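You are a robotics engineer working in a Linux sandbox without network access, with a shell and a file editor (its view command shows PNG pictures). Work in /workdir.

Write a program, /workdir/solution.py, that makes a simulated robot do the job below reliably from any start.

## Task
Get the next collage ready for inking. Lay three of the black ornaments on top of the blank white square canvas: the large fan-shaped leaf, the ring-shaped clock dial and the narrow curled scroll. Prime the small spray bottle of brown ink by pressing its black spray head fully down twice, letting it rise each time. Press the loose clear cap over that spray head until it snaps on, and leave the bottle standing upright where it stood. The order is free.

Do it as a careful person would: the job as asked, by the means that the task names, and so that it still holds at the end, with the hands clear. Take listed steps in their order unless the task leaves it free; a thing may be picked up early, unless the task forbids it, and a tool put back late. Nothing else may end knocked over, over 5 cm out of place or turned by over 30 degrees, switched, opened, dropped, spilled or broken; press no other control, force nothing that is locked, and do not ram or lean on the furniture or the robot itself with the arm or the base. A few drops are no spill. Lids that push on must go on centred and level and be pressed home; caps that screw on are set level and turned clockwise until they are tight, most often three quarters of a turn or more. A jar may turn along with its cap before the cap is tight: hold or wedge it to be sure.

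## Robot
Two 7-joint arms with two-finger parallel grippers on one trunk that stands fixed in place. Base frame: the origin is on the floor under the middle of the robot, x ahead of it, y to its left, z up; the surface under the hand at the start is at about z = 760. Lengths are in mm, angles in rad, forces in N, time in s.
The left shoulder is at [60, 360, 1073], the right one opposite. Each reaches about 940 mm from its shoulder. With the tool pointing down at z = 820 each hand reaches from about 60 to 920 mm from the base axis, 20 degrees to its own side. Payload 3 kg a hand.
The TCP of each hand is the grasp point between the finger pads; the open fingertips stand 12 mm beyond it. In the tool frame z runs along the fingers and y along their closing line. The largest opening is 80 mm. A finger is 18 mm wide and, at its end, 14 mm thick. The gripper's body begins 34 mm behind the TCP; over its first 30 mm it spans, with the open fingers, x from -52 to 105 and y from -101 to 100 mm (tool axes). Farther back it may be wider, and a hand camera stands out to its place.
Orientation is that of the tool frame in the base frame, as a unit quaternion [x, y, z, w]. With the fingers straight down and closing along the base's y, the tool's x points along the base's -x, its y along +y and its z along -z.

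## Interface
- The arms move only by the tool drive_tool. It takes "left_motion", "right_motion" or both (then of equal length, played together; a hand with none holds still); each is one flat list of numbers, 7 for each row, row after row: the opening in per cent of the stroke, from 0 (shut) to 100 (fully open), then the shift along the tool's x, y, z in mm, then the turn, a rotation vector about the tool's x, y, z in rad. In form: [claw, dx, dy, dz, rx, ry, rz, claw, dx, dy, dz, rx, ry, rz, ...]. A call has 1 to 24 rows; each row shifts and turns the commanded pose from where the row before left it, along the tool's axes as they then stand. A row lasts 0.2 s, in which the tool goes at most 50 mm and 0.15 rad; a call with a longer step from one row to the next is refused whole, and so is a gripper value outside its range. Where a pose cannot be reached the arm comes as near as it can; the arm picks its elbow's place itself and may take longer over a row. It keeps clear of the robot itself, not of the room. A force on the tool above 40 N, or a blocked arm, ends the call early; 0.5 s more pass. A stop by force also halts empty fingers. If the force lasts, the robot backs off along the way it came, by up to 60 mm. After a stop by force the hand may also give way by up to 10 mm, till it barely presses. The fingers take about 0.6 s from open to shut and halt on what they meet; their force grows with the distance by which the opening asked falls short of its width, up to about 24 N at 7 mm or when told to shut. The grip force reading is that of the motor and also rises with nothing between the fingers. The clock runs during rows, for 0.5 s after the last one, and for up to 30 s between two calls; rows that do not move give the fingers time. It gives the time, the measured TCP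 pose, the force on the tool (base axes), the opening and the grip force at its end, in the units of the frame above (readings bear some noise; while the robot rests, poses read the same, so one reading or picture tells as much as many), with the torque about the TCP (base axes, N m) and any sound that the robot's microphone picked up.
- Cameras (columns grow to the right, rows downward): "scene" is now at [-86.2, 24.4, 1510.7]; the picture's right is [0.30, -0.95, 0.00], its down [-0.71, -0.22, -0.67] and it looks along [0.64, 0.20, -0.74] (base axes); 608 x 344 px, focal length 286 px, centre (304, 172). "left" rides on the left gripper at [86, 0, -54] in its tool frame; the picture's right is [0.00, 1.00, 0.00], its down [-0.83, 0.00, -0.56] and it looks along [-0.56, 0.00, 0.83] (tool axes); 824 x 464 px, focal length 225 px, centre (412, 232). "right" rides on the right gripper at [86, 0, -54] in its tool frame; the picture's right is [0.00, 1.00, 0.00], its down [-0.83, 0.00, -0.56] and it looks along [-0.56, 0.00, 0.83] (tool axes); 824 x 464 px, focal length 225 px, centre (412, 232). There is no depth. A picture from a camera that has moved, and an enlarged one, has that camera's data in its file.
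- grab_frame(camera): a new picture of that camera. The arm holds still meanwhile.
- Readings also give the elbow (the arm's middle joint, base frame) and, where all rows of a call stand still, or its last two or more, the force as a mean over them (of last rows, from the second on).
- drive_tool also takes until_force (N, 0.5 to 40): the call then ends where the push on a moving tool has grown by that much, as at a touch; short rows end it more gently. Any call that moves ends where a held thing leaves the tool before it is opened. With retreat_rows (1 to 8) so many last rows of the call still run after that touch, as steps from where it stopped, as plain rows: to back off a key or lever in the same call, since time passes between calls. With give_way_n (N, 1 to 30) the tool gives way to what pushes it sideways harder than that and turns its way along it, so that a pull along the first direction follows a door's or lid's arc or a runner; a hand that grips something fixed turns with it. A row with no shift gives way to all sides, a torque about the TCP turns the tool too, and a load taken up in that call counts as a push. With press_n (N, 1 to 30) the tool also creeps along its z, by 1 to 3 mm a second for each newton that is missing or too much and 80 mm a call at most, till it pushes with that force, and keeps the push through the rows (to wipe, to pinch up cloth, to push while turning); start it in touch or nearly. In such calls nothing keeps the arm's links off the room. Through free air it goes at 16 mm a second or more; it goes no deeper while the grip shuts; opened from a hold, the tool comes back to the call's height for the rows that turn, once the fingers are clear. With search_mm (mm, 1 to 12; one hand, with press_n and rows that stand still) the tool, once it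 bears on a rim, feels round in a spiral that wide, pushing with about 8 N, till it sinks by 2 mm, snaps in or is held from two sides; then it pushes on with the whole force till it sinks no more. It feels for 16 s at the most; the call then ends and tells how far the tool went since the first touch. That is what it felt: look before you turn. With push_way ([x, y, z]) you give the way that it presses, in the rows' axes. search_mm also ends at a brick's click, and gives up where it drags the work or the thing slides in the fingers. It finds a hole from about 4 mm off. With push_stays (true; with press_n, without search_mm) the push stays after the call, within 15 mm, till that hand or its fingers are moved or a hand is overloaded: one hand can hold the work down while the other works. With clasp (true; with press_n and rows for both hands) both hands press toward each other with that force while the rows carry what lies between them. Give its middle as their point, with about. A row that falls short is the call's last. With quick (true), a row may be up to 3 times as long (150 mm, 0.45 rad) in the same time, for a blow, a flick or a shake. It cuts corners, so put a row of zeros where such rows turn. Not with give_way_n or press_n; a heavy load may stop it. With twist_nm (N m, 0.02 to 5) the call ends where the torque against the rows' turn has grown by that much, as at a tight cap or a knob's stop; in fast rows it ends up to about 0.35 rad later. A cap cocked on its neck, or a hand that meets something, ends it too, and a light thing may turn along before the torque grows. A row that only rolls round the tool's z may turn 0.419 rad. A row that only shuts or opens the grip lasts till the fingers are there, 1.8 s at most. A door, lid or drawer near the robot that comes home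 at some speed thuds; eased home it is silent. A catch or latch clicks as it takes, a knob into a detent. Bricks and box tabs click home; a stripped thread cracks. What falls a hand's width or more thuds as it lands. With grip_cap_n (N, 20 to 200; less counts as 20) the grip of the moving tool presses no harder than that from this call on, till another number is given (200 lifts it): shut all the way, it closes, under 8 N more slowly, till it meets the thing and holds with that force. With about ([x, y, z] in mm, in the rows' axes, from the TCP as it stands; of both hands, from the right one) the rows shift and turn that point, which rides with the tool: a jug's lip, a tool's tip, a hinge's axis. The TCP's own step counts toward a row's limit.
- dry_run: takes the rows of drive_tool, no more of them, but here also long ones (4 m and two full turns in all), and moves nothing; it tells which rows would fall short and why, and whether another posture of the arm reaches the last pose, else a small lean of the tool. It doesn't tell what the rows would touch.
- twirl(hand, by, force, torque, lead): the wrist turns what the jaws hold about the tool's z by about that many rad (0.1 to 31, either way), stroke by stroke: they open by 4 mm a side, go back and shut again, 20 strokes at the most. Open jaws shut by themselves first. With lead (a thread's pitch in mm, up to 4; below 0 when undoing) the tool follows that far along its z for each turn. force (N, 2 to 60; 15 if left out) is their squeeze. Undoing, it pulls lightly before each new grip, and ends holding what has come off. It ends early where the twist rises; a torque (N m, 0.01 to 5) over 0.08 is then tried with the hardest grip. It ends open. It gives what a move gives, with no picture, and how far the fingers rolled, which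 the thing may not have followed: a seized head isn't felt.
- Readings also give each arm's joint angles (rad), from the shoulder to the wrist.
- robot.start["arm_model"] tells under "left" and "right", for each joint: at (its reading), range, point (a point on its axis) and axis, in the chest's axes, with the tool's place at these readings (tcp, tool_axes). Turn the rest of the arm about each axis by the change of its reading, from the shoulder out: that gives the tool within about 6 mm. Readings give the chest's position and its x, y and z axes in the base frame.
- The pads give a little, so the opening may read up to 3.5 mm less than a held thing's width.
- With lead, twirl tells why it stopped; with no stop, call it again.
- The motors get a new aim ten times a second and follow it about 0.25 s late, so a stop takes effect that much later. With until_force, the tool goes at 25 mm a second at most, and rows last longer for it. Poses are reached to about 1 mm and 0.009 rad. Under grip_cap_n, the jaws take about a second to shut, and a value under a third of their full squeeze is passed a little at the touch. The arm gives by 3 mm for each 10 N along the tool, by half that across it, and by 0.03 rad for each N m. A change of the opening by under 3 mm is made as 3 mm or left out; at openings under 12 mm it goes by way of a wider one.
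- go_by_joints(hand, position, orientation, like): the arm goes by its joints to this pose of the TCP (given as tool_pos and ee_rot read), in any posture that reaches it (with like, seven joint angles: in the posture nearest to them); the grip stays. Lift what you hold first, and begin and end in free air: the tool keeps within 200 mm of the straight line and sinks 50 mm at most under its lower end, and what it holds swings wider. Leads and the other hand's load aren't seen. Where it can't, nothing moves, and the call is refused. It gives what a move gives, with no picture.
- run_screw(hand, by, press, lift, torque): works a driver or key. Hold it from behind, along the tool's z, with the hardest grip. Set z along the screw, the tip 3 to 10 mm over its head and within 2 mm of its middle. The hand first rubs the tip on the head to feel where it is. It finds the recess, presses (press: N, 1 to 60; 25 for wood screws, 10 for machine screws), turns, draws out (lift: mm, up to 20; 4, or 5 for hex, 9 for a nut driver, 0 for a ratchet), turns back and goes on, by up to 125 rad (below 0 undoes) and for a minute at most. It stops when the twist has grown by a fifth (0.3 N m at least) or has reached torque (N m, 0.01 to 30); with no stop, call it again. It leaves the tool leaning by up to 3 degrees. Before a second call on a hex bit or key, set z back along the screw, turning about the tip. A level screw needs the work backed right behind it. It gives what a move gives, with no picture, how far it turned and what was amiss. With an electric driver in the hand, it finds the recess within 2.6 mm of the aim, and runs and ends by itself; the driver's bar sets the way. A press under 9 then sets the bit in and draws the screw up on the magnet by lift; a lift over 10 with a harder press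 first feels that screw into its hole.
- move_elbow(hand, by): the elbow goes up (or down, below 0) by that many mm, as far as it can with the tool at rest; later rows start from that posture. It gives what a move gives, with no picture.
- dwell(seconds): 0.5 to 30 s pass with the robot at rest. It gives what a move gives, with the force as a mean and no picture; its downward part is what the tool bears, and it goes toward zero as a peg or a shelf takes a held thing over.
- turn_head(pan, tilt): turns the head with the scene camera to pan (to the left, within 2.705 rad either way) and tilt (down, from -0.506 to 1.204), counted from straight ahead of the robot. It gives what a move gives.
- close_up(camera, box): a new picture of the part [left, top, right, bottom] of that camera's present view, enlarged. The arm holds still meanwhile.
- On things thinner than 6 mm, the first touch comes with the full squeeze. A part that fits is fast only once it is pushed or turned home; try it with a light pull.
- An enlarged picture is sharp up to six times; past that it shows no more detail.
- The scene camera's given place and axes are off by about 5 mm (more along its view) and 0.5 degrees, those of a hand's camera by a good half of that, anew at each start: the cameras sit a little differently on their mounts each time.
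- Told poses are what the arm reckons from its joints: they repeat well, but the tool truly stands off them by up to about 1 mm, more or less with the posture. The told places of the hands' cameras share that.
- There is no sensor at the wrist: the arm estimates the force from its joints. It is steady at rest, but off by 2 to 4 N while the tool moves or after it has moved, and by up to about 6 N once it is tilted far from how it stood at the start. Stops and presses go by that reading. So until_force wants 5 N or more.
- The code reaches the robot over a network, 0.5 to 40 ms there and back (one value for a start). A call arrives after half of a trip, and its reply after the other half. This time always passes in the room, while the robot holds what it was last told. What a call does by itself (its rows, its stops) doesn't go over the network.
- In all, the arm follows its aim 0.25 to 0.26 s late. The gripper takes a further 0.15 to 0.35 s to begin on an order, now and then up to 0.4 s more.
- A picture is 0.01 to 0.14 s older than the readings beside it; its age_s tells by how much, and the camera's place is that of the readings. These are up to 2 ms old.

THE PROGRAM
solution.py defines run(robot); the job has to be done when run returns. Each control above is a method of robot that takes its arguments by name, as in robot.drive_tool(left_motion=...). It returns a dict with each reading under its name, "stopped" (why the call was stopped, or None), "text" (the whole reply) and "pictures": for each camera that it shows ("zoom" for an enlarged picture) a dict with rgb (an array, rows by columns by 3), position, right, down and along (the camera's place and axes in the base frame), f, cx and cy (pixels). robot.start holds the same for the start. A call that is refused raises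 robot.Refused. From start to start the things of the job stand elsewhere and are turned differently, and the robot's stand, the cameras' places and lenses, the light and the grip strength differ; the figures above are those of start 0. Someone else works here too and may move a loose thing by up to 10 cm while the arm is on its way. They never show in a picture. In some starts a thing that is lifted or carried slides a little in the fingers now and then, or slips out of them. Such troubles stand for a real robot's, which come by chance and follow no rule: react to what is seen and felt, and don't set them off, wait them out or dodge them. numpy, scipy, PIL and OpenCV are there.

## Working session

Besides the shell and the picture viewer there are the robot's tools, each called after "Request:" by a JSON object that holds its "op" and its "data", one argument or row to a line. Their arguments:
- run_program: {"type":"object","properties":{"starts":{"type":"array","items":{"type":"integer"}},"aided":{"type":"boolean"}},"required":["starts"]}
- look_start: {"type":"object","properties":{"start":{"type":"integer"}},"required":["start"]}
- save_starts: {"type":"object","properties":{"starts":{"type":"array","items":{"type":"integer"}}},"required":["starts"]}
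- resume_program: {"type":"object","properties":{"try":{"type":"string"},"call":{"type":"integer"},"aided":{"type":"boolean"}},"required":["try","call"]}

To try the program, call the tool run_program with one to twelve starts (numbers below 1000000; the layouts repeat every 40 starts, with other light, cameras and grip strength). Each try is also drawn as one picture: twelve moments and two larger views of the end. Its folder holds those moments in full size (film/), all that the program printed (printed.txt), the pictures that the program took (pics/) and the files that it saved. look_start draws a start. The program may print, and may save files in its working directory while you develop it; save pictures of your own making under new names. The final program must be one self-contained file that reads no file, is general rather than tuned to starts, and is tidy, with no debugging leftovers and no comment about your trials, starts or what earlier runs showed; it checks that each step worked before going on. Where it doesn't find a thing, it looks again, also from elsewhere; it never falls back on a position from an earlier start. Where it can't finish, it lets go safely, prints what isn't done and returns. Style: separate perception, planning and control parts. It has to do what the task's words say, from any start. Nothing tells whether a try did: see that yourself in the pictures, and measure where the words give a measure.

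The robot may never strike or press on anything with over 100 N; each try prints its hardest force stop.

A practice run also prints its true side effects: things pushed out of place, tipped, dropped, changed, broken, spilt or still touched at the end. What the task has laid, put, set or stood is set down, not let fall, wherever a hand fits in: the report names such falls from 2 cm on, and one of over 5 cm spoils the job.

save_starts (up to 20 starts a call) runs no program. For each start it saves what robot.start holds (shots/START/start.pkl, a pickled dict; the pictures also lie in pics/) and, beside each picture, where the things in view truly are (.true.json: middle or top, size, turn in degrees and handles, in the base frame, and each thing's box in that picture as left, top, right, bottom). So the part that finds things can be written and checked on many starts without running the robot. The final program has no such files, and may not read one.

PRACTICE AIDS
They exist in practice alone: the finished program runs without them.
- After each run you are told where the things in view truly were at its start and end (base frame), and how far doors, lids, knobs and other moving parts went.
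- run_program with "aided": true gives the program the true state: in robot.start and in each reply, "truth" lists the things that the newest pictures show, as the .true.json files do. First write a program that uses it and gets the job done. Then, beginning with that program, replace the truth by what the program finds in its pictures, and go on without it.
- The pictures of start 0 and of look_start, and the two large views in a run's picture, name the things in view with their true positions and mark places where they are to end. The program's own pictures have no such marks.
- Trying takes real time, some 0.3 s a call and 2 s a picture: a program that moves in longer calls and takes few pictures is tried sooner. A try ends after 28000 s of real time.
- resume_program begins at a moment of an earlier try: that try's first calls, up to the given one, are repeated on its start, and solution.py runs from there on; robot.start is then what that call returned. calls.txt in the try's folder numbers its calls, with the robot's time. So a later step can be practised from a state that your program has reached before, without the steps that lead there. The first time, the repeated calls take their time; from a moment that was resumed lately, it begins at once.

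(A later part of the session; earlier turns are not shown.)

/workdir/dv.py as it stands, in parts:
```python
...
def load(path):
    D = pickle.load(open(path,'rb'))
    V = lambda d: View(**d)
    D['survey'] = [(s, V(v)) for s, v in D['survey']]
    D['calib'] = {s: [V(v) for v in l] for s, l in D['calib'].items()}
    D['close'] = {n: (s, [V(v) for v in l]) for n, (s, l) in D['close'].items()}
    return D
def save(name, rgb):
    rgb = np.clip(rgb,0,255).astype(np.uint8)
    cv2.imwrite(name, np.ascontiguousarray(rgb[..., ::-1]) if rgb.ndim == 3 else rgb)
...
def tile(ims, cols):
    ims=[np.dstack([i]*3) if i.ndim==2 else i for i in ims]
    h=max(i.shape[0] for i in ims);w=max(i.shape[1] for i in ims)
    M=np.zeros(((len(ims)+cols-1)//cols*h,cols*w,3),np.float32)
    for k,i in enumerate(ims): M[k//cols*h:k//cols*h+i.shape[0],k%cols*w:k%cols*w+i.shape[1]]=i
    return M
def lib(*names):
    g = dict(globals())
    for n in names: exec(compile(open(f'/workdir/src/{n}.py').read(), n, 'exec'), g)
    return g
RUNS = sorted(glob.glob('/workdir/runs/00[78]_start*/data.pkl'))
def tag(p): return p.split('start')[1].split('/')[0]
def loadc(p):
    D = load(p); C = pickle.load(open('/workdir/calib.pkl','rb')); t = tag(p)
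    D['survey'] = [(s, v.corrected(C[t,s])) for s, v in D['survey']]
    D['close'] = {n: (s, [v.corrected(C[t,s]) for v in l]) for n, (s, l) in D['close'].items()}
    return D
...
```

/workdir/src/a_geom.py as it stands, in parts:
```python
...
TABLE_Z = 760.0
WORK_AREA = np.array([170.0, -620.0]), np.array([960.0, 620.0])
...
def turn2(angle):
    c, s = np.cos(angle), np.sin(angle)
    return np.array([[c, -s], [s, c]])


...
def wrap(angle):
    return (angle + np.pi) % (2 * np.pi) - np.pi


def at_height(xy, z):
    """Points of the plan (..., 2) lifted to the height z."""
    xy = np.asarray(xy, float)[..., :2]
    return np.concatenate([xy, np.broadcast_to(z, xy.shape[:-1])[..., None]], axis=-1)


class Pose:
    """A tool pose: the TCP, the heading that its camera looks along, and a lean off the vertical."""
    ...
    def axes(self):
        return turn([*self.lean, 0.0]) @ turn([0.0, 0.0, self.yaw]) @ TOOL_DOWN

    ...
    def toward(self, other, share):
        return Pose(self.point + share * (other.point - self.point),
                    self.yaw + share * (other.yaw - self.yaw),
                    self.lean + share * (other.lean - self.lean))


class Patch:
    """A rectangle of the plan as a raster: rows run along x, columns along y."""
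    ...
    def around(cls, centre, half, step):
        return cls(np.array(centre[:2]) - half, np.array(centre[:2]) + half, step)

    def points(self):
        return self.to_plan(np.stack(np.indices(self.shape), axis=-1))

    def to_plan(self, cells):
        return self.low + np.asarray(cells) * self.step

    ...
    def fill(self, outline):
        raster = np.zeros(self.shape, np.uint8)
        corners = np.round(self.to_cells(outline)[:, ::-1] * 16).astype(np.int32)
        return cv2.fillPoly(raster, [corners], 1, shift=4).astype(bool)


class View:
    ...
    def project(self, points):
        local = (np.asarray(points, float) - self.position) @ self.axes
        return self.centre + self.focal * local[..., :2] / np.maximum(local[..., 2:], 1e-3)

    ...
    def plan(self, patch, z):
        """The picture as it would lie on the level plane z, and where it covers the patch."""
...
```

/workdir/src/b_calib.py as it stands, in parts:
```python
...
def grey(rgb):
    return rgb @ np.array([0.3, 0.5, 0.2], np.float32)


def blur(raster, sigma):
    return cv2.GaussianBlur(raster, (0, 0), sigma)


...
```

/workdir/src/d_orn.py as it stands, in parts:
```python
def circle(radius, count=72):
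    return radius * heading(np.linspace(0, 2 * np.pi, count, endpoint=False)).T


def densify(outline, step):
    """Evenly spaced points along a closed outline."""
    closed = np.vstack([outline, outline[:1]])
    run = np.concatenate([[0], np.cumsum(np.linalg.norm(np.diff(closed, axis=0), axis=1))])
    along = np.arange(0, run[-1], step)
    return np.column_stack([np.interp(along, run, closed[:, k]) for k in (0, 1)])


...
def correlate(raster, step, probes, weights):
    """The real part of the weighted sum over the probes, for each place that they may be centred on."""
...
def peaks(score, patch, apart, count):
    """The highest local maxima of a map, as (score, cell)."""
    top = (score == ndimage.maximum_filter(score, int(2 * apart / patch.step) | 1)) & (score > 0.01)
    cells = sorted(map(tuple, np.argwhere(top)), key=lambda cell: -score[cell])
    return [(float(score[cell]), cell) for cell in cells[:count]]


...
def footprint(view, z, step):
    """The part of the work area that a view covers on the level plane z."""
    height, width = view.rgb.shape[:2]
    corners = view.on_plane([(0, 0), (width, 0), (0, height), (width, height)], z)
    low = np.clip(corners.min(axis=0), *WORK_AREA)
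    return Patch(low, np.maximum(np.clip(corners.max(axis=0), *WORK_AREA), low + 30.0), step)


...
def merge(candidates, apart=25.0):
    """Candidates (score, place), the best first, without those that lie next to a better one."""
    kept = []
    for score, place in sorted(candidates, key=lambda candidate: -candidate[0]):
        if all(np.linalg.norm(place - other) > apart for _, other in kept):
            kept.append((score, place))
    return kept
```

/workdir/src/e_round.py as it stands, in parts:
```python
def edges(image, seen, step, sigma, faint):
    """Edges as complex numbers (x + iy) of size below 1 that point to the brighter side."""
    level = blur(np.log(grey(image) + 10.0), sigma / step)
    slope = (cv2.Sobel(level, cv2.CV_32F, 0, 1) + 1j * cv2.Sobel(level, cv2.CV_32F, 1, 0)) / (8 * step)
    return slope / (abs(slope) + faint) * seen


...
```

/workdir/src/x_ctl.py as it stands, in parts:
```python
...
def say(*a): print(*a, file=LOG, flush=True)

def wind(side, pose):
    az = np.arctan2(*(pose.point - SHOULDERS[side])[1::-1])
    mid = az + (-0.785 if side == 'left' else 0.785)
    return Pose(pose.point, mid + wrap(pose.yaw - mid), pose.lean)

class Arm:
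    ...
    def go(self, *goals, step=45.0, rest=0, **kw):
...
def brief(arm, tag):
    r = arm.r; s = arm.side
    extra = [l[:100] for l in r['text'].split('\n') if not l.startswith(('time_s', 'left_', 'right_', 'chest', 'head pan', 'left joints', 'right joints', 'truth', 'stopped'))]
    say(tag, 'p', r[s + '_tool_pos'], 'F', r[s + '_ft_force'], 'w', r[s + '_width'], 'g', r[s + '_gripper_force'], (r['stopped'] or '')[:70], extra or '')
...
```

```bash
cd /workdir && cat $(ls -d runs/014*)/log.txt | cut -c1-400
```

```text
grip p [420.6, -68.1, 873.9] F [0.3, 0.4, 1.8] w 24.1 g 40.6  
tilted [-1.89 -0.3   3.38] [-0.03 -0.11] p [416.2, -68.2, 877.4] F [0.4, 1.9, -0.4] w 24.1 g 40.6  
down [-1.75 -0.17  2.48] [-0.03 -0.11] p [416.3, -68.1, 876.5] F [-0.8, 1.5, 0.0] w 24.1 g 40.5  
down [-1.5  -0.62  1.48] [-0.03 -0.11] p [416.6, -68.5, 875.5] F [-0.5, 1.6, -0.7] w 24.1 g 40.3  
down [-1.39 -0.4   1.08] [-0.03 -0.11] p [416.7, -68.3, 875.1] F [0.3, 1.7, 1.8] w 24.1 g 41.0  
down [-1.59  0.4   0.38] [-0.03 -0.11] p [416.5, -67.5, 874.4] F [0.2, 1.7, 3.9] w 24.1 g 41.0  
hook [-1.59  0.4   0.38] [-0.03 -0.11] p [416.5, -67.5, 874.4] F [0.2, 1.6, 4.3] w 24.1 g 40.8  
hook [-0.69  0.3   0.18] [-0.03 -0.11] p [417.4, -67.6, 874.2] F [-1.0, 1.5, 5.6] w 24.1 g 40.4  
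hook [-0.23 -0.18  0.27] [-0.03 -0.11] p [417.9, -68.1, 874.3] F [-1.6, 3.2, 6.6] w 24.1 g 40.5  
hook [ 0.14 -0.43  0.46] [-0.04 -0.1 ] p [418.4, -68.2, 874.5] F [-2.4, 2.0, 6.8] w 24.1 g 39.8  
level [ 0.12 -0.02  0.21] [-0.03 -0.09] p [418.8, -68.0, 874.3] F [-2.0, 0.3, 9.8] w 24.1 g 40.8  
level [ 0.84  0.52 -0.02] [-0.02 -0.07] p [419.9, -67.7, 874.1] F [-2.0, 0.0, 9.6] w 24.1 g 40.5  
level [ 0.76  0.19 -0.95] [-0.01 -0.06] p [420.2, -68.2, 873.2] F [-0.8, 1.0, 6.7] w 24.1 g 41.3  
level [ 1.38 -0.68 -1.08] [-0.01 -0.04] p [421.3, -69.1, 873.1] F [-0.9, 1.6, 7.7] w 24.1 g 40.5  
level [ 1.82  0.3  -0.69] [-0.   -0.02] p [422.2, -68.3, 873.5] F [-0.9, 1.5, 10.6] w 24.1 g 40.2  
level [ 1.73  0.29 -0.8 ] [-0. -0.] p [422.7, -68.4, 873.4] F [-1.2, 2.1, 10.5] w 24.1 g 40.4  
push [ 0.93  0.24 -3.7 ] [0. 0.] p [422.0, -68.5, 870.5] F [-1.3, 2.4, 7.6] w 24.1 g 40.7  
push [ 0.97  0.07 -4.7 ] [0. 0.] p [422.0, -68.7, 869.5] F [-1.1, 2.0, 7.2] w 24.1 g 39.8  
push [ 0.47 -0.03 -5.8 ] [0. 0.] p [421.5, -68.8, 868.4] F [-1.1, 2.1, 7.1] w 24.1 g 40.3  
push [ 0.27  0.17 -6.6 ] [0. 0.] p [421.3, -68.6, 867.6] F [-1.4, 2.3, 7.2] w 24.1 g 40.3  
push [ 0.46  0.4  -6.6 ] [-0.  0.] p [421.5, -68.3, 867.6] F [-2.0, 0.3, 10.5] w 24.1 g 40.8  
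push [ 0.56  0.5  -6.7 ] [-0.  0.] p [421.6, -68.2, 867.5] F [-2.1, -0.3, 12.9] w 24.1 g 41.0  
push [ 0.86  1.   -6.7 ] [-0.  0.] p [421.9, -67.7, 867.5] F [-1.4, -1.1, 15.8] w 24.1 g 40.5  
push [ 0.9   0.73 -6.8 ] [0. 0.] p [421.9, -68.0, 867.4] F [-2.1, 0.0, 17.8] w 24.1 g 40.7  
push [ 0.9   0.63 -7.6 ] [0. 0.] p [421.9, -68.1, 866.6] F [-4.7, -1.2, 21.7] w 24.1 g 40.9  ['heard: snap']
push [ 0.91  0.6  -7.8 ] [ 0. -0.] p [421.9, -68.2, 866.4] F [-3.8, -0.3, 21.3] w 24.1 g 40.6  
push [ 1.44  1.06 -7.8 ] [ 0. -0.] p [422.4, -67.7, 866.4] F [-5.3, -1.5, 24.5] w 24.1 g 40.9  
push [ 1.54  0.86 -7.9 ] [ 0. -0.] p [422.5, -67.9, 866.3] F [-5.6, -1.0, 26.8] w 24.1 g 40.6  
push [ 1.98  0.99 -7.9 ] [ 0. -0.] p [422.9, -67.8, 866.3] F [-5.8, -1.1, 29.0] w 24.1 g 40.6  
push [ 1.96  1.38 -8.  ] [ 0.   -0.01] p [422.8, -67.4, 866.2] F [-5.2, -2.4, 31.8] w 24.1 g 40.5  
push [ 1.84  1.16 -8.  ] [ 0. -0.] p [422.8, -67.6, 866.2] F [-4.6, -1.4, 31.1] w 24.1 g 40.9  
push [ 2.04  1.26 -8.3 ] [ 0. -0.] p [423.0, -67.5, 865.9] F [-5.5, -1.8, 36.3] w 24.1 g 40.9  
open p [423.7, -67.6, 866.4] F [-1.2, 1.0, -0.3] w 48.3 g 0.0  
{'name': 'brown ink mister clear overcap', 'centre': [422.0, -70.0, 856.0], 'size': [26.0, 24.0, 31.0], 'yaw': -90.0, 'tilt': 0, 'foot_top_z': [841.0, 872.0]}
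```

```bash
cd /workdir && cat > t1.py <<'EOF'
from dv import *
globals().update(lib('b_calib','c_plastic','d_orn'))
PAD=18.0
def pinch(rim, angle, offset):
    local = rim @ turn2(angle)
    strip = local[abs(local[:, 0] - offset) <= PAD / 2]
    low, high = strip[:, 1].min(), strip[:, 1].max()
    one, other = strip[strip[:, 1] < low + 0.7, 0], strip[strip[:, 1] > high - 0.7, 0]
    skew = max(one.min() - other.max(), other.min() - one.max(), 0)
    return low, high, skew
def grips(shape):
    hull = densify(cv2.convexHull(shape.rim.astype(np.float32))[:, 0], 1.0)
    out=[]
    for angle in np.radians(np.arange(0,180,5)):
        for offset in np.arange(-10,11,2.):
            low, high, skew = pinch(shape.rim, angle, offset)
            others = np.array([pinch(r, angle, offset + d) for r in (shape.rim, hull) for d in (-3, 3)])
            change = abs(others[:, :2] - [low, high]).max()
            cost = change / 1.5 + 8 * others[:, 2].mean() / (high - low) + abs(offset) / 10
            if high - low < 68: out.append((cost, angle, offset, low, high, change, skew))
    return sorted(out)
ims=[]
for sh in (LEAF,SCROLL):
    G=grips(sh); kept=[]
    for g in G:
        if all(abs(wrap(2*(g[1]-k[1])))/2>0.15 for k in kept): kept.append(g)
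    for g in kept[:6]:
        print(sh.name,np.round([g[0],np.degrees(g[1]),*g[2:]],1))
        p=Patch.around((0,0),55,0.4); im=255.-120*p.fill(sh.outline)
        for b0,b1 in ((g[3]-14,g[3]),(g[4],g[4]+14)):
            im[p.fill(np.array([[g[2]-9,b0],[g[2]+9,b0],[g[2]+9,b1],[g[2]-9,b1]])@turn2(g[1]).T)]=0
        ims.append(im)
save('v/a.png',tile(ims,6))
EOF
python t1.py
```

```text
leaf [  0.   65.    0.  -34.3  33.1   0.1   0. ]
leaf [ 1.00e-01  1.10e+02  0.00e+00 -3.22e+01  3.05e+01  1.00e-01  2.00e-01]
leaf [  0.3  75.    0.  -34.6  32.7   0.3   2.7]
leaf [  0.6  55.    6.  -33.   33.7   0.    0. ]
leaf [  0.8  95.    0.  -34.5  33.    0.2   5.8]
leaf [  1.8 120.   -2.  -31.3  29.9   0.4  10.9]
scroll [  0.2  75.    0.  -28.6  33.    0.3   0. ]
scroll [  0.8  65.    0.  -26.8  33.3   0.3   4.3]
scroll [  0.8 160.    0.  -10.2  14.2   1.2   0. ]
scroll [  1.2 150.    2.  -11.3  12.4   1.5   0. ]
scroll [  1.4  85.    4.  -29.3  31.6   0.3   6.1]
scroll [  1.5  35.   -4.  -20.2  28.4   0.2   6.1]
```

View /workdir/v/a.png

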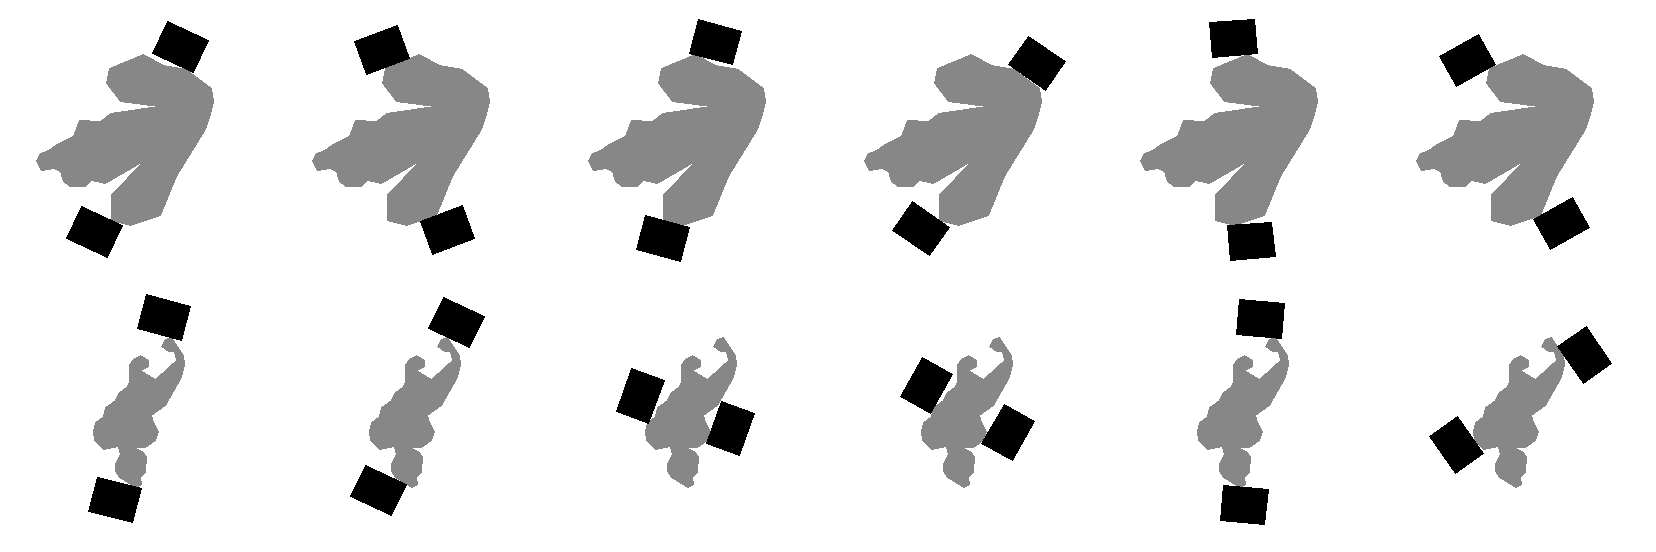

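```bash
cd /workdir && cat > src/x_reach.py <<'EOF'

def run(robot):
    np.set_printoptions(precision=2, suppress=True)
    shared = {'r': robot.start}
    L = Arm(robot, 'left', shared); R = Arm(robot, 'right', shared)
    say([ (j['range'], j['at']) for j in robot.start['arm_model']['left']['joints']] if 'joints' in robot.start['arm_model']['left'] else robot.start['arm_model']['left'])
    R.go(Pose([200, -680, 1100], -1.0)); brief(R, 'park')
    def dry(A, goal):
        a, b = A.pose, wind(A.side, goal)
        mid = a.toward(b, 0.5); rows = []
        for p, q in ((a, mid), (mid, b)):
            rows += [100, *(p.axes.T @ (q.point - p.point)), *Rotation.from_matrix(p.axes.T @ q.axes).as_rotvec()]
        return robot.dry_run(**{A.side + '_motion': [float(v) for v in rows]})
    for z in (790, 860, 930, 1050):
        for x, y in ((320, 360), (280, 360), (240, 360), (200, 360), (240, 200), (240, 0), (240, -150)):
            r = dry(L, Pose([x, y, z], np.arctan2(y - 360, x - 60)))
            say(x, y, z, r['text'][:230].replace('\n', ' | '))
    say({k: v for k, v in r.items() if k != 'truth'})
    L.go(Pose([200, 680, 1100], 1.0)); brief(L, 'park')
    robot.turn_head(pan=0, tilt=0.8)
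    robot.grab_frame(camera='scene')
EOF
cat src/a_geom.py src/x_ctl.py src/x_reach.py > solution.py
```

```text
(no output)
```

Request:
{"op": "run_program", "data": {
  "starts": [0]
}}

```text
start 0: the program ran to its end; ended at 8 s after 32 calls; force stops 0; side effects: none; picture: runs/015_start0/film.png
truly, at the start (base frame, mm): acanthus leaf ornament middle [682.0, 122.0, 764.0], turned -90.0 degrees; blank canvas middle [340.0, 386.0, 768.0], turned -145.0 degrees; clock dial ornament middle [747.0, 158.0, 763.0], turned -19.0 degrees; scroll ornament middle [700.0, 42.0, 763.0], turned -90.0 degrees; brown ink mister spray head middle [420.0, -70.0, 859.0], slid to -0.0 (shut 0.0, open 5.0); brown ink mister pump collar middle [420.0, -70.0, 806.0], turned -90.0 degrees; teal ink mister spray head middle [580.0, -380.0, 859.0], slid to -0.0 (shut 0.0, open 5.0); teal ink mister clear overcap middle [580.0, -380.0, 856.0], turned -90.0 degrees; teal ink mister pump collar middle [580.0, -380.0, 806.0], turned -90.0 degrees; teal ink mister middle [580.0, -380.0, 797.0], turned -90.0 degrees; filigree diamond ornament middle [650.0, -210.0, 762.0], turned -90.0 degrees; keyhole ornament middle [650.0, -150.0, 763.0], turned -90.0 degrees; paper violet middle [558.0, 342.0, 789.0], turned -90.0 degrees; paper violet middle [616.0, 328.0, 789.0], turned -90.0 degrees; paper violet middle [593.0, 371.0, 789.0], turned -90.0 degrees; gold wax tin lid middle [826.0, -234.0, 778.0], turned -90.0 degrees
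truly, at the end (base frame, mm): acanthus leaf ornament middle [682.0, 122.0, 764.0], turned -90.0 degrees; blank canvas middle [340.0, 386.0, 768.0], turned -145.0 degrees; clock dial ornament middle [747.0, 158.0, 763.0], turned -19.0 degrees; scroll ornament middle [700.0, 42.0, 763.0], turned -90.0 degrees; brown ink mister spray head middle [420.0, -70.0, 859.0], slid to -0.0 (shut 0.0, open 5.0); brown ink mister pump collar middle [420.0, -70.0, 806.0], turned -90.0 degrees
truly, parts that move: brown ink mister spray head slides from 0 (shut) to 5 (open) mm: -0 at the start, -0 to -0 on the way, -0 at the end; teal ink mister spray head slides from 0 (shut) to 5 (open) mm: -0 at the start, -0 to -0 on the way, -0 at the end
```

```bash
cd /workdir && cat $(ls -d runs/015*)/log.txt | cut -c1-330
```

```text
{'at': [0.13299, -0.10402, 0.10071, 2.20749, 0.01222, 1.03725, 0.22654], 'range': [[-2.86234, 2.86234], [-1.72788, 1.72788], [-2.86234, 2.86234], [0.10472, 3.03687], [-2.86234, 2.86234], [-0.57596, 3.12414], [-3.64774, 2.07694]], 'point': [[60.0, 360.0, 0.0], [60.0, 360.0, 0.0], [27.5, 364.4, 314.3], [107.3, 345.3, 322.8], [470.
park p [199.6, -679.9, 1099.4] F [-0.1, -1.4, -1.0] w 79.9 g 0.0  
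320 360 790 every row is in reach
280 360 790 left hand would fall short: row 2 (row 2: joint 4 at its end (1 is at the shoulder); short by 41.0 mm and 0.0 rad; another posture of the arm reaches the last pose)
240 360 790 left hand would fall short: row 2 (row 2: joint 4 at its end (1 is at the shoulder); short by 106.0 mm and 0.0 rad; no clear posture reaches the last pose from here; it does with the tool turned by [-0.192, 0.192, 0.0] rad about t
200 360 790 left hand would fall short: row 2 (row 2: joint 4 at its end (1 is at the shoulder); short by 156.0 mm and 0.0 rad; no clear posture reaches the last pose from here; it does with the tool turned by [0.0, 0.524, 0.0] rad about the 
240 200 790 every row is in reach
240 0 790 every row is in reach
240 -150 790 every row is in reach
320 360 860 every row is in reach
280 360 860 left hand would fall short: row 2 (row 2: joint 4 at its end (1 is at the shoulder); short by 53.0 mm and 0.0 rad; another posture of the arm reaches the last pose)
240 360 860 left hand would fall short: row 2 (row 2: joint 4 at its end (1 is at the shoulder); short by 94.0 mm and 0.0 rad; another posture of the arm reaches the last pose)
200 360 860 left hand would fall short: row 2 (row 2: joint 2, 4 at its end (1 is at the shoulder); short by 129.0 mm and 0.0 rad; no clear posture reaches the last pose from here; it does with the tool turned by [0.0, 0.524, 0.0] rad about t
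240 200 860 left hand would fall short: row 2 (row 2: joint 4 at its end (1 is at the shoulder); short by 33.0 mm and 0.07 rad; another posture of the arm reaches the last pose)
240 0 860 every row is in reach
240 -150 860 every row is in reach
320 360 930 every row is in reach
280 360 930 left hand would fall short: row 2 (row 2: joint 2, 4 at its end (1 is at the shoulder); short by 28.0 mm and 0.0 rad; no clear posture reaches the last pose from here; it does with the tool turned by [-0.192, 0.192, 0.0] rad about
240 360 930 left hand would fall short: row 2 (row 2: joint 2, 4 at its end (1 is at the shoulder); short by 66.0 mm and 0.0 rad; no clear posture reaches the last pose from here; it does with the tool turned by [0.192, -0.192, 0.0] rad about
200 360 930 left hand would fall short: row 2 (row 2: the arm would meet the robot's body; short by 104.0 mm and 0.0 rad; no clear posture reaches the last pose from here)
240 200 930 left hand would fall short: row 2 (row 2: joint 2, 4 at its end (1 is at the shoulder); short by 8.0 mm and 0.017 rad; no clear posture reaches the last pose from here; it does with the tool turned by [-0.192, 0.175, 0.0] rad abou
240 0 930 every row is in reach
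240 -150 930 every row is in reach
320 360 1050 every row is in reach
280 360 1050 every row is in reach
240 360 1050 every row is in reach
200 360 1050 left hand would fall short: row 2 (row 2: the arm would meet the robot's body; short by 38.0 mm and 0.0 rad; no clear posture reaches the last pose from here; it does with the tool turned by [-0.192, 0.192, 0.0] rad about the base
240 200 1050 every row is in reach
240 0 1050 every row is in reach
240 -150 1050 every row is in reach
{'stopped': None, 'text': 'every row is in reach', 'every row is in reach': '', 'pictures': {}}
park p [198.8, 679.5, 1099.7] F [2.4, -0.4, -0.2] w 79.9 g 0.0  
```

```bash
cd /workdir && cat > t1.py <<'EOF'
from dv import *
globals().update(lib('b_calib','c_plastic','d_orn','e_round'))
np.set_printoptions(precision=2,suppress=True)
import json
for k in range(20):
    T={}
    for f in glob.glob(f'shots/{k}/**/*.true.json',recursive=True):
        d=json.load(open(f)); d=d if isinstance(d,list) else d.get('things',d)
        for t in d: T[t['name']]=t
    g=lambda n: (T[n]['centre'][:2] if n in T else None)
    print(k,'canvas',g('blank canvas'),T.get('blank canvas',{}).get('yaw'),'dial',g('clock dial ornament'),'leaf',g('acanthus leaf ornament'))
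ims=[]
for p in RUNS[:9]:
    D=loadc(p)
    c=np.array(D['truth']['blank canvas']['centre'])
    im,seen=D['close']['canvas'][1][0].plan(Patch.around(c,115,0.6),777)
    ims.append(im*seen[...,None])
save('v/a.png',tile(ims,5))
EOF
python t1.py
```

```text
0 canvas [340.0, 386.0] -145.0 dial [747.0, 158.0] leaf [682.0, 122.0]
1 canvas [364.0, 106.0] -139.0 dial [609.0, 204.0] leaf [682.0, 122.0]
2 canvas [292.0, -9.0] 163.0 dial [606.0, 66.0] leaf [682.0, 122.0]
3 canvas [402.0, 283.0] 8.0 dial [635.0, -34.0] leaf [682.0, 72.0]
4 canvas [334.0, 102.0] 2.0 dial [662.0, 187.0] leaf [682.0, 122.0]
5 canvas [290.0, 16.0] -112.0 dial [549.0, 58.0] leaf [682.0, 122.0]
6 canvas [364.0, 192.0] -119.0 dial [547.0, -20.0] leaf [682.0, 72.0]
7 canvas [395.0, 421.0] 100.0 dial [593.0, 250.0] leaf [682.0, 172.0]
8 canvas [345.0, 179.0] -130.0 dial [649.0, 33.0] leaf [682.0, 122.0]
9 canvas [415.0, 255.0] -1.0 dial [685.0, 96.0] leaf [782.0, 22.0]
10 canvas [369.0, 258.0] -109.0 dial [612.0, 87.0] leaf [682.0, 72.0]
11 canvas [295.0, 219.0] -96.0 dial [780.0, 51.0] leaf [682.0, 22.0]
12 canvas [359.0, 140.0] 107.0 dial [776.0, 208.0] leaf [681.0, 172.0]
13 canvas [315.0, 333.0] -130.0 dial [592.0, 175.0] leaf [682.0, 122.0]
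14 canvas [383.0, 309.0] -122.0 dial [748.0, 163.0] leaf [682.0, 122.0]
15 canvas [344.0, 343.0] 54.0 dial [664.0, 153.0] leaf [732.0, 172.0]
16 canvas [425.0, 241.0] -117.0 dial [645.0, -148.0] leaf [782.0, 22.0]
17 canvas [353.0, 102.0] 34.0 dial [612.0, 0.0] leaf [732.0, 122.0]
18 canvas [298.0, 172.0] 52.0 dial [572.0, 51.0] leaf [682.0, 122.0]
19 canvas [411.0, 159.0] 6.0 dial [590.0, 143.0] leaf [732.0, 172.0]
```

View /workdir/v/a.png

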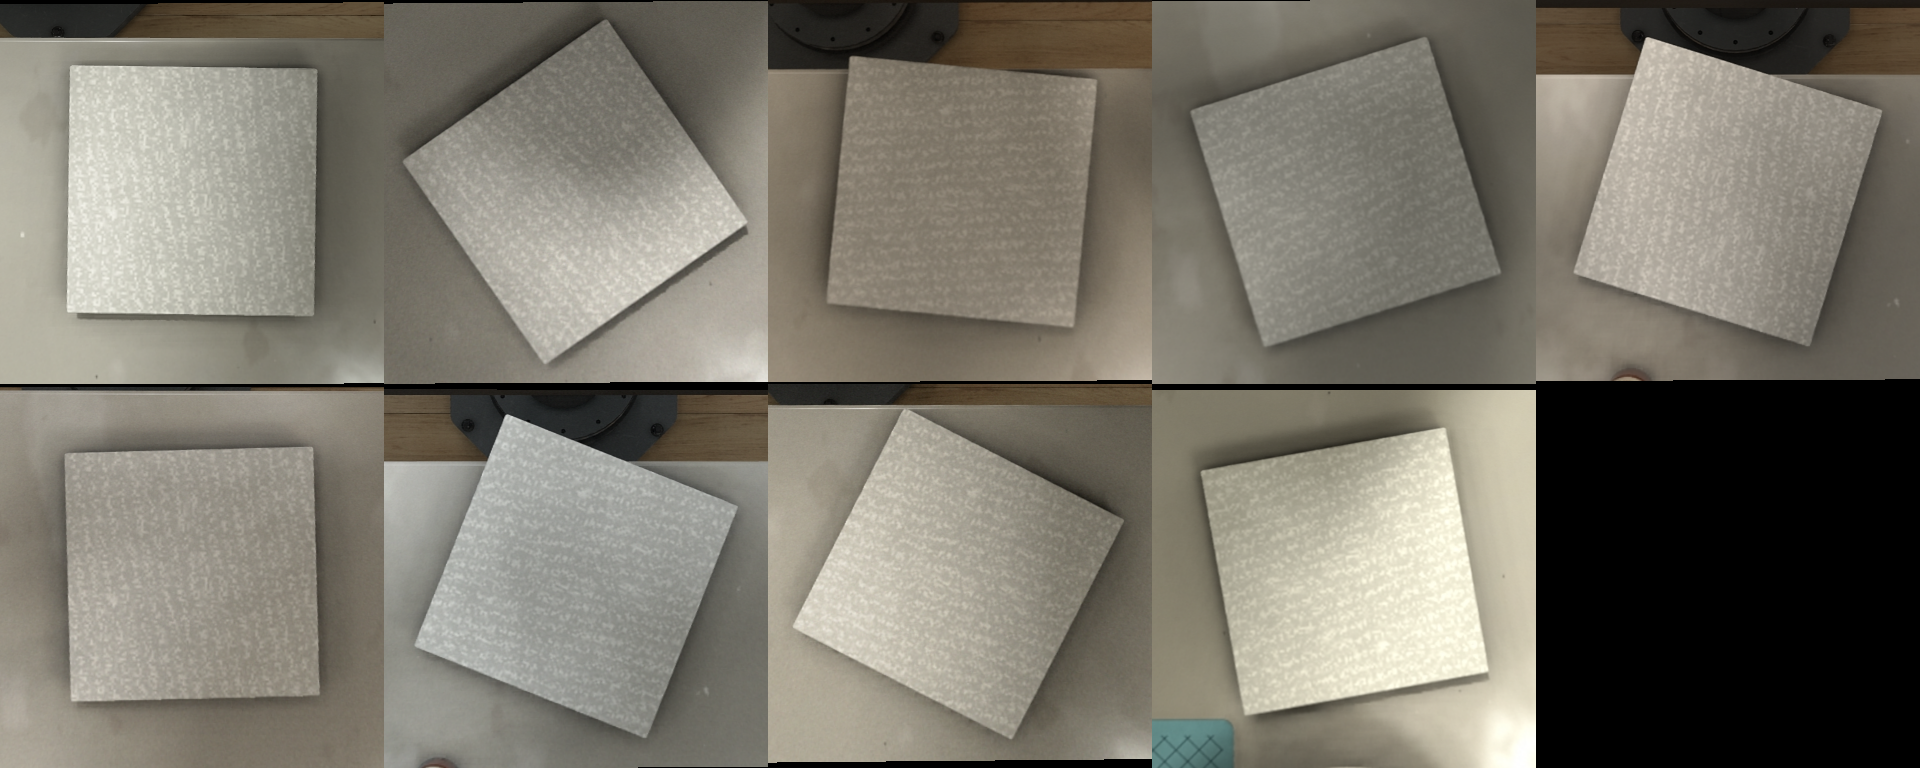

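```bash
cd /workdir && cat > src/f_things.py <<'EOF'


class Canvas:
    """The square canvas: the centre of its top and the turn of its sides."""

    HALF, TOP = 75.0, TABLE_Z + 17.0
    RIM = densify(HALF * np.array([[-1.0, -1.0], [-1.0, 1.0], [1.0, 1.0], [1.0, -1.0]]), 3.0)
    INWARD = -np.sign(RIM) * (abs(RIM) > HALF - 0.01)

    def __init__(self, centre, angle, match=0.0):
        self.centre, self.angle, self.match = at_height(centre, self.TOP), angle, match

    @classmethod
    def probes(cls, angle):
        return cls.RIM @ turn2(angle).T, (cls.INWARD @ turn2(angle).T @ [1, -1j]) / len(cls.RIM)

    def margin(self, points):
        """How far points lie inside its edge."""
        return self.HALF - abs((points[..., :2] - self.centre[:2]) @ turn2(self.angle)).max(axis=-1)


def match_canvas(views, patch, count):
    """The best places of a bright square of the canvas's size in these views."""
    plans = [view.plan(patch, Canvas.TOP) for view in views]
    field = sum(edges(image, seen, patch.step, 1.5, 0.02) for image, seen in plans)
    field = field / np.maximum(sum(seen.astype(int) for _, seen in plans), 1)
    angles = np.radians(np.arange(0, 90, 2))
    scores = np.array([correlate(field, patch.step, *Canvas.probes(angle)) for angle in angles])
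    return [Canvas(patch.to_plan(cell), angles[scores.argmax(axis=0)[cell]], score)
            for score, cell in peaks(scores.max(axis=0), patch, 60.0, count)]


def search_canvas(views):
    return [(canvas.match, canvas.centre) for canvas in match_canvas(views, Patch(*WORK_AREA, 1.5), 3)]


def locate_canvas(view, near):
    found = match_canvas([view], Patch.around(near, 220.0, 1.0), 1)
    return found[0] if found else None


def search_bottle(view):
    """Likely places of the bottle: a black top that stands over brown ink."""
    patch = footprint(view, COLLAR_Z, 1.0)

    def share(height, measure, radius):
        image, seen = view.plan(patch, TABLE_Z + height)
        shade = blur(image, 0.8) / np.maximum(np.median(view.rgb, axis=(0, 1)).max(), 1.0)
        return blur((measure(*np.moveaxis(shade, -1, 0)) & seen).astype(np.float32), radius)

    def black(red, green, blue):
        return (np.maximum(red, blue) < 0.45) & (red - blue < 0.1)

    def brown(red, green, blue):
        return (red > 1.35 * green) & (red > 1.45 * blue) & (red > 0.2)

    top = np.min([share(height, black, 3.0) for height in (80, 90, 100)], axis=0)
    ink = np.mean([share(height, brown, 10.0) for height in (5, 20, 35, 50)], axis=0)
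    alone = 1 - share(100, black, 25.0)
    return [(score, at_height(patch.to_plan(cell), COLLAR_Z))
            for score, cell in peaks(blur(top, 2.0) * alone * np.minimum(0.2 + ink / 0.08, 1.0), patch, 20.0, 3)]


def search_cap(view):
    """Likely places of the clear cap: faint round edges, darker within, at its top and at its foot."""
    patch = footprint(view, CAP_TOP_Z, 0.7)
    unit = circle(1.0, 48)
    weights = (unit @ [1, -1j]) / len(unit)
    top, foot = (correlate(edges(*view.plan(patch, z), patch.step, 0.9, 0.025), patch.step, CAP_RADIUS * unit, weights)
                 for z in (CAP_TOP_Z, TABLE_Z + 1.0))
    image, seen = view.plan(patch, CAP_TOP_Z)
    level = grey(image)
    clear = np.clip((blur(level, 5.0) / np.maximum(blur(level, 30.0), 1.0) - 0.55) / 0.15, 0, 1)
    return [(score, at_height(patch.to_plan(cell), CAP_TOP_Z))
            for score, cell in peaks(clear * np.minimum(0.6 * top + 0.4 * foot, 2 * np.minimum(top, foot)), patch, 15.0, 4)]
EOF
cat >> src/a_geom.py <<'EOF'


COLLAR_Z, COLLAR_RADIUS = TABLE_Z + 76.0, 13.2     # the widest black part of the bottle
CAP_TOP_Z, CAP_RADIUS = TABLE_Z + 30.0, 11.2
EOF
cat > t1.py <<'EOF'
from dv import *
globals().update(lib('b_calib','c_plastic','d_orn','e_round','f_things'))
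np.set_printoptions(precision=1,suppress=True)
def show(cs,c): return ' '.join(f"{s:.2f}{'*%.0f'%np.linalg.norm(x[:2]-c[:2]) if np.linalg.norm(x[:2]-c[:2])<15 else ''}" for s,x in cs[:4])
for p in RUNS:
    D=loadc(p); V=[v for s,v in D['survey']]; T=lambda n: np.array(D['truth'][n]['centre'])
    t=time.time()
    a=search_canvas(V); t1=time.time()
    k=locate_canvas(D['close']['canvas'][1][0],T('blank canvas')); t2=time.time()
    b=merge(sum([search_bottle(v) for v in V],[])); t3=time.time()
    c=merge(sum([search_cap(v) for v in V],[])); t4=time.time()
    print(tag(p),'canvas',show(a,T('blank canvas')),'|',(k.centre-T('blank canvas'))[:2],round((np.degrees(k.angle)-D['truth']['blank canvas']['yaw']+45)%90-45),f'{k.match:.2f}','| bottle',show(b,T('brown ink mister')),'| cap',show(c,T('brown ink mister clear overcap')),np.diff([t,t1,t2,t3,t4]))
EOF
python t1.py
```

```text
9 canvas 0.79*2 0.40 0.37 | [-1.  0.] 1 0.80 | bottle 0.51 0.47*9 0.40 0.31 | cap 0.58 0.51 0.49 0.48 [2.4 0.8 2.1 2.5]
0 canvas 0.81*1 0.43 0.38 | [ 0. -1.] -1 0.83 | bottle 0.81*4 0.61 0.61 0.59 | cap 0.57 0.49 0.49 0.47 [2.3 0.8 1.9 2.3]
11 canvas 0.85*1 0.42 0.36 | [-1.  1.] 0 0.83 | bottle 0.74 0.72*2 0.58 0.38 | cap 0.52 0.51 0.49 0.47 [2.2 0.8 2.2 2.5]
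12 canvas 0.77*0 0.42 0.39 | [0. 1.] 1 0.82 | bottle 0.81*12 0.63 0.61 0.56 | cap 0.48 0.47 0.46 0.46 [2.2 0.8 1.9 2.4]
2 canvas 0.82*1 0.44 0.41 | [-1.  0.] -1 0.84 | bottle 0.83*11 0.63 0.62 0.52 | cap 0.58 0.50 0.46 0.45 [2.3 0.8 2.3 2.7]
44 canvas 0.82*1 0.43 0.40 | [-1.  0.] 0 0.83 | bottle 0.83*10 0.65 0.65 0.54 | cap 0.57 0.49 0.45 0.45 [2.2 0.8 2.  2.4]
5 canvas 0.80*2 0.43 0.38 | [0. 0.] 0 0.86 | bottle 0.82*12 0.63 0.60 0.57 | cap 0.57 0.51 0.46 0.46 [2.3 0.8 2.3 2.5]
56 canvas 0.75*3 0.38 0.35 | [-1. -1.] -1 0.77 | bottle 0.75*10 0.61 0.35 0.30 | cap 0.53 0.51 0.51 0.48 [2.2 0.8 1.8 2.4]
7 canvas 0.69*2 0.42 0.38 | [-3.  0.] 0 0.85 | bottle 0.82*13 0.56 0.54 0.54 | cap 0.48 0.48 0.48 0.45 [2.2 0.8 2.3 2.5]
```

```bash
cd /workdir && cat > t1.py <<'EOF'
from dv import *
globals().update(lib('b_calib','c_plastic','d_orn','e_round','f_things'))
np.set_printoptions(precision=1,suppress=True)
ims=[]
for p in RUNS[:3]:
    D=loadc(p); V=[v for s,v in D['survey']]; T=lambda n: np.array(D['truth'][n]['centre'])
    for f,n in ((search_bottle,'brown ink mister'),(search_cap,'brown ink mister clear overcap')):
        cs=sorted([(s,x,v) for v in V for s,x in f(v)],key=lambda c:-c[0])
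        tr=[c for c in cs if np.linalg.norm(c[1][:2]-T(n)[:2])<20][:3]
        fa=[c for c in cs if np.linalg.norm(c[1][:2]-T(n)[:2])>=20][:10-len(tr)]
        for s,x,v in tr+fa:
            px=v.project(x); im=cv2.getRectSubPix(v.rgb,(90,90),tuple(map(float,px)))
            im=cv2.resize(im,None,fx=1.8,fy=1.8,interpolation=cv2.INTER_CUBIC); cv2.putText(im,f'{s:.2f}',(2,14),0,0.5,(255,255,0),1); cv2.circle(im,(81,81),2,(255,0,0),-1); ims.append(im)
save('v/a.png',tile(ims,10))
EOF
python t1.py
```

```text
(no output)
```

View /workdir/v/a.png

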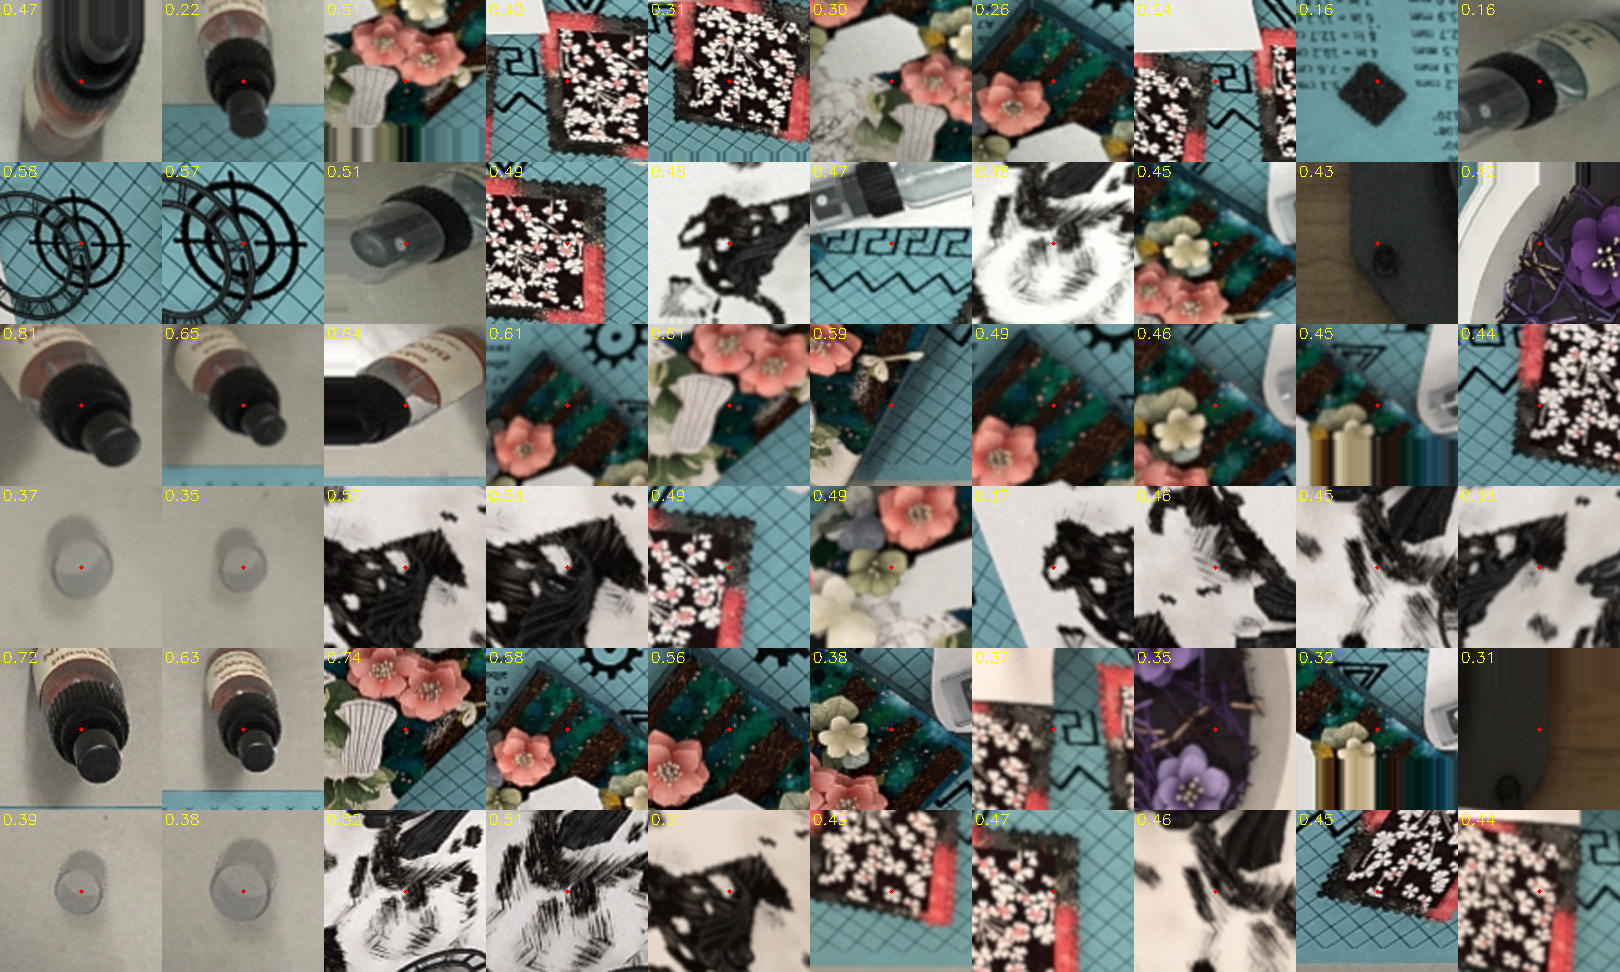

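```bash
cd /workdir && python - <<'EOF'
s=open('src/f_things.py').read()
a=s.index("def search_bottle")
s=s[:a]+'''def roundness(view, patch, z, radius):
    """How well the edge of a dark level disc shows at each place, against the clutter around it."""
    field = edges(*view.plan(patch, z), patch.step, 0.9, 0.5)
    clutter = np.sqrt(blur(abs(field).astype(np.float32) ** 2, 12.0 / patch.step)) + 0.01
    unit = circle(1.0, 48)
    return np.maximum(correlate(field, patch.step, radius * unit, unit @ [1, -1j] / len(unit)) / clutter, 0.0)


def colour_share(view, patch, z, test, radius):
    """The share of the plan round each place, at the height z, whose colour passes a test."""
    image, seen = view.plan(patch, z)
    shade = blur(image, 0.8 / patch.step) / max(np.percentile(view.rgb.max(axis=-1), 75), 1.0)
    return blur((test(*np.moveaxis(shade, -1, 0)) & seen).astype(np.float32), radius / patch.step)


def is_black(red, green, blue):
    return (np.maximum(red, blue) < 0.45) & (abs(red - green) < 0.07)


def is_brown(red, green, blue):
    return (red > 1.35 * green) & (red > 1.45 * blue) & (red > 0.2)


def brown_ink(view, patch):
    """How plainly brown ink shows below the collar of a bottle that stands at each place, from 0 to 1."""
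    shares = [colour_share(view, patch, TABLE_Z + height, is_brown, 8.0) for height in (5, 20, 35, 50)]
    return np.minimum(np.mean(shares, axis=0) / 0.08, 1.0)


def search_bottle(view):
    """Likely places of the bottle: a round black collar and head over brown ink."""
    patch = footprint(view, COLLAR_Z, 0.8)
    black = np.min([colour_share(view, patch, z, is_black, 4.0) for z in (COLLAR_Z, COLLAR_Z + 14.0)], axis=0)
    shape = roundness(view, patch, COLLAR_Z, COLLAR_RADIUS) + roundness(view, patch, HEAD_TOP_Z - 1.0, HEAD_RADIUS)
    score = black * shape * (0.2 + 0.8 * brown_ink(view, patch))
    return [(value, at_height(patch.to_plan(cell), COLLAR_Z)) for value, cell in peaks(score, patch, 20.0, 3)]


def search_cap(view):
    """Likely places of the clear cap: round edges at its top and its foot, with the table showing through."""
    patch = footprint(view, CAP_TOP_Z, 0.7)
    top, foot = (roundness(view, patch, z, CAP_RADIUS) for z in (CAP_TOP_Z, TABLE_Z + 1.0))
    level = grey(view.plan(patch, CAP_TOP_Z)[0])
    clear = np.clip((blur(level, 5.0) / np.maximum(blur(level, 30.0), 1.0) - 0.55) / 0.15, 0, 1)
    score = clear * np.minimum(top + foot, 4 * np.minimum(top, foot))
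    return [(value, at_height(patch.to_plan(cell), CAP_TOP_Z)) for value, cell in peaks(score, patch, 15.0, 4)]
'''
open('src/f_things.py','w').write(s)
open('src/a_geom.py','a').write("HEAD_TOP_Z, HEAD_RADIUS = TABLE_Z + 104.0, 7.2\n")
EOF
cat > t2.py <<'EOF'
from dv import *
globals().update(lib('b_calib','c_plastic','d_orn','e_round','f_things'))
np.set_printoptions(precision=1,suppress=True)
def show(cs,c): return ' '.join(f"{s:.2f}{'*%.0f'%np.linalg.norm(x[:2]-c[:2]) if np.linalg.norm(x[:2]-c[:2])<15 else ''}" for s,x in cs[:4])
for p in RUNS:
    D=loadc(p); V=[v for s,v in D['survey']]; T=lambda n: np.array(D['truth'][n]['centre'])
    t2=time.time()
    b=merge(sum([search_bottle(v) for v in V],[])); t3=time.time()
    c=merge(sum([search_cap(v) for v in V],[])); t4=time.time()
    print(tag(p),'| bottle',show(b,T('brown ink mister')),'| cap',show(c,T('brown ink mister clear overcap')),np.diff([t2,t3,t4]))
EOF
python t2.py
```

```text
9 | bottle 0.69*2 0.37 0.35 0.32 | cap 1.56 1.46 1.43 1.42 [3.9 2.7]
0 | bottle 2.48*1 0.45 0.43 0.42 | cap 1.88*1 1.73 1.40 1.34 [3.3 2.6]
11 | bottle 2.13*2 0.41 0.41 0.38 | cap 2.06*1 1.42 1.39 1.36 [3.9 2.9]
12 | bottle 2.46*3 0.46 0.43 0.40 | cap 1.76*2 1.38 1.37 1.37 [3.6 2.7]
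2 | bottle 2.56*2 0.51 0.43 0.42 | cap 1.90*2 1.69 1.57 1.37 [4.1 3.1]
44 | bottle 2.46*1 0.50 0.44 0.40 | cap 1.94*1 1.75 1.69 1.44 [3.6 2.8]
5 | bottle 2.46*2 0.54 0.42 0.39 | cap 1.95*2 1.71 1.47 1.43 [3.7 2.8]
56 | bottle 2.32*2 0.34 0.34 0.32 | cap 1.57 1.51 1.48 1.45 [3.7 2.6]
7 | bottle 2.47*2 0.51 0.43 0.41 | cap 1.81*2 1.68 1.41 1.35 [3.9 2.9]
```

```bash
cd /workdir && python - <<'EOF'
s=open('src/f_things.py').read()
s=s.replace("12.0 / patch.step)) + 0.01","12.0 / patch.step)) + 0.003")
s=s.replace('''    clear = np.clip((blur(level, 5.0) / np.maximum(blur(level, 30.0), 1.0) - 0.55) / 0.15, 0, 1)
''','''    darkest = ndimage.minimum_filter(blur(level, 1.5), int(2 * CAP_RADIUS / patch.step))
    clear = np.interp(darkest / np.maximum(blur(level, 30.0), 1.0), [0.3, 0.6], [0.3, 1.0])
''')
open('src/f_things.py','w').write(s)
EOF
python t2.py
```

```text
9 | bottle 0.71*2 0.38 0.36 0.34 | cap 1.75 1.66 1.56 1.54 [3.7 2.8]
0 | bottle 2.57*1 0.47 0.45 0.43 | cap 2.12*1 1.90 1.45 1.43 [3.4 2.7]
11 | bottle 2.20*2 0.43 0.42 0.40 | cap 2.31*1 1.39 1.25 1.25 [3.8 2.9]
12 | bottle 2.55*3 0.47 0.45 0.41 | cap 2.04*2 1.50 1.48 1.48 [3.5 2.6]
2 | bottle 2.65*2 0.52 0.45 0.43 | cap 2.35 2.13*2 1.41 1.40 [3.7 2.9]
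44 | bottle 2.55*1 0.51 0.45 0.41 | cap 2.39 2.20*1 1.53 1.46 [3.6 2.8]
5 | bottle 2.55*2 0.55 0.44 0.40 | cap 2.20*2 2.16 1.52 1.41 [3.9 3.1]
56 | bottle 2.40*2 0.35 0.35 0.34 | cap 1.76 1.66 1.63 1.62 [3.5 2.7]
7 | bottle 2.56*2 0.52 0.46 0.42 | cap 2.08*2 1.76 1.43 1.39 [4.  2.9]
```

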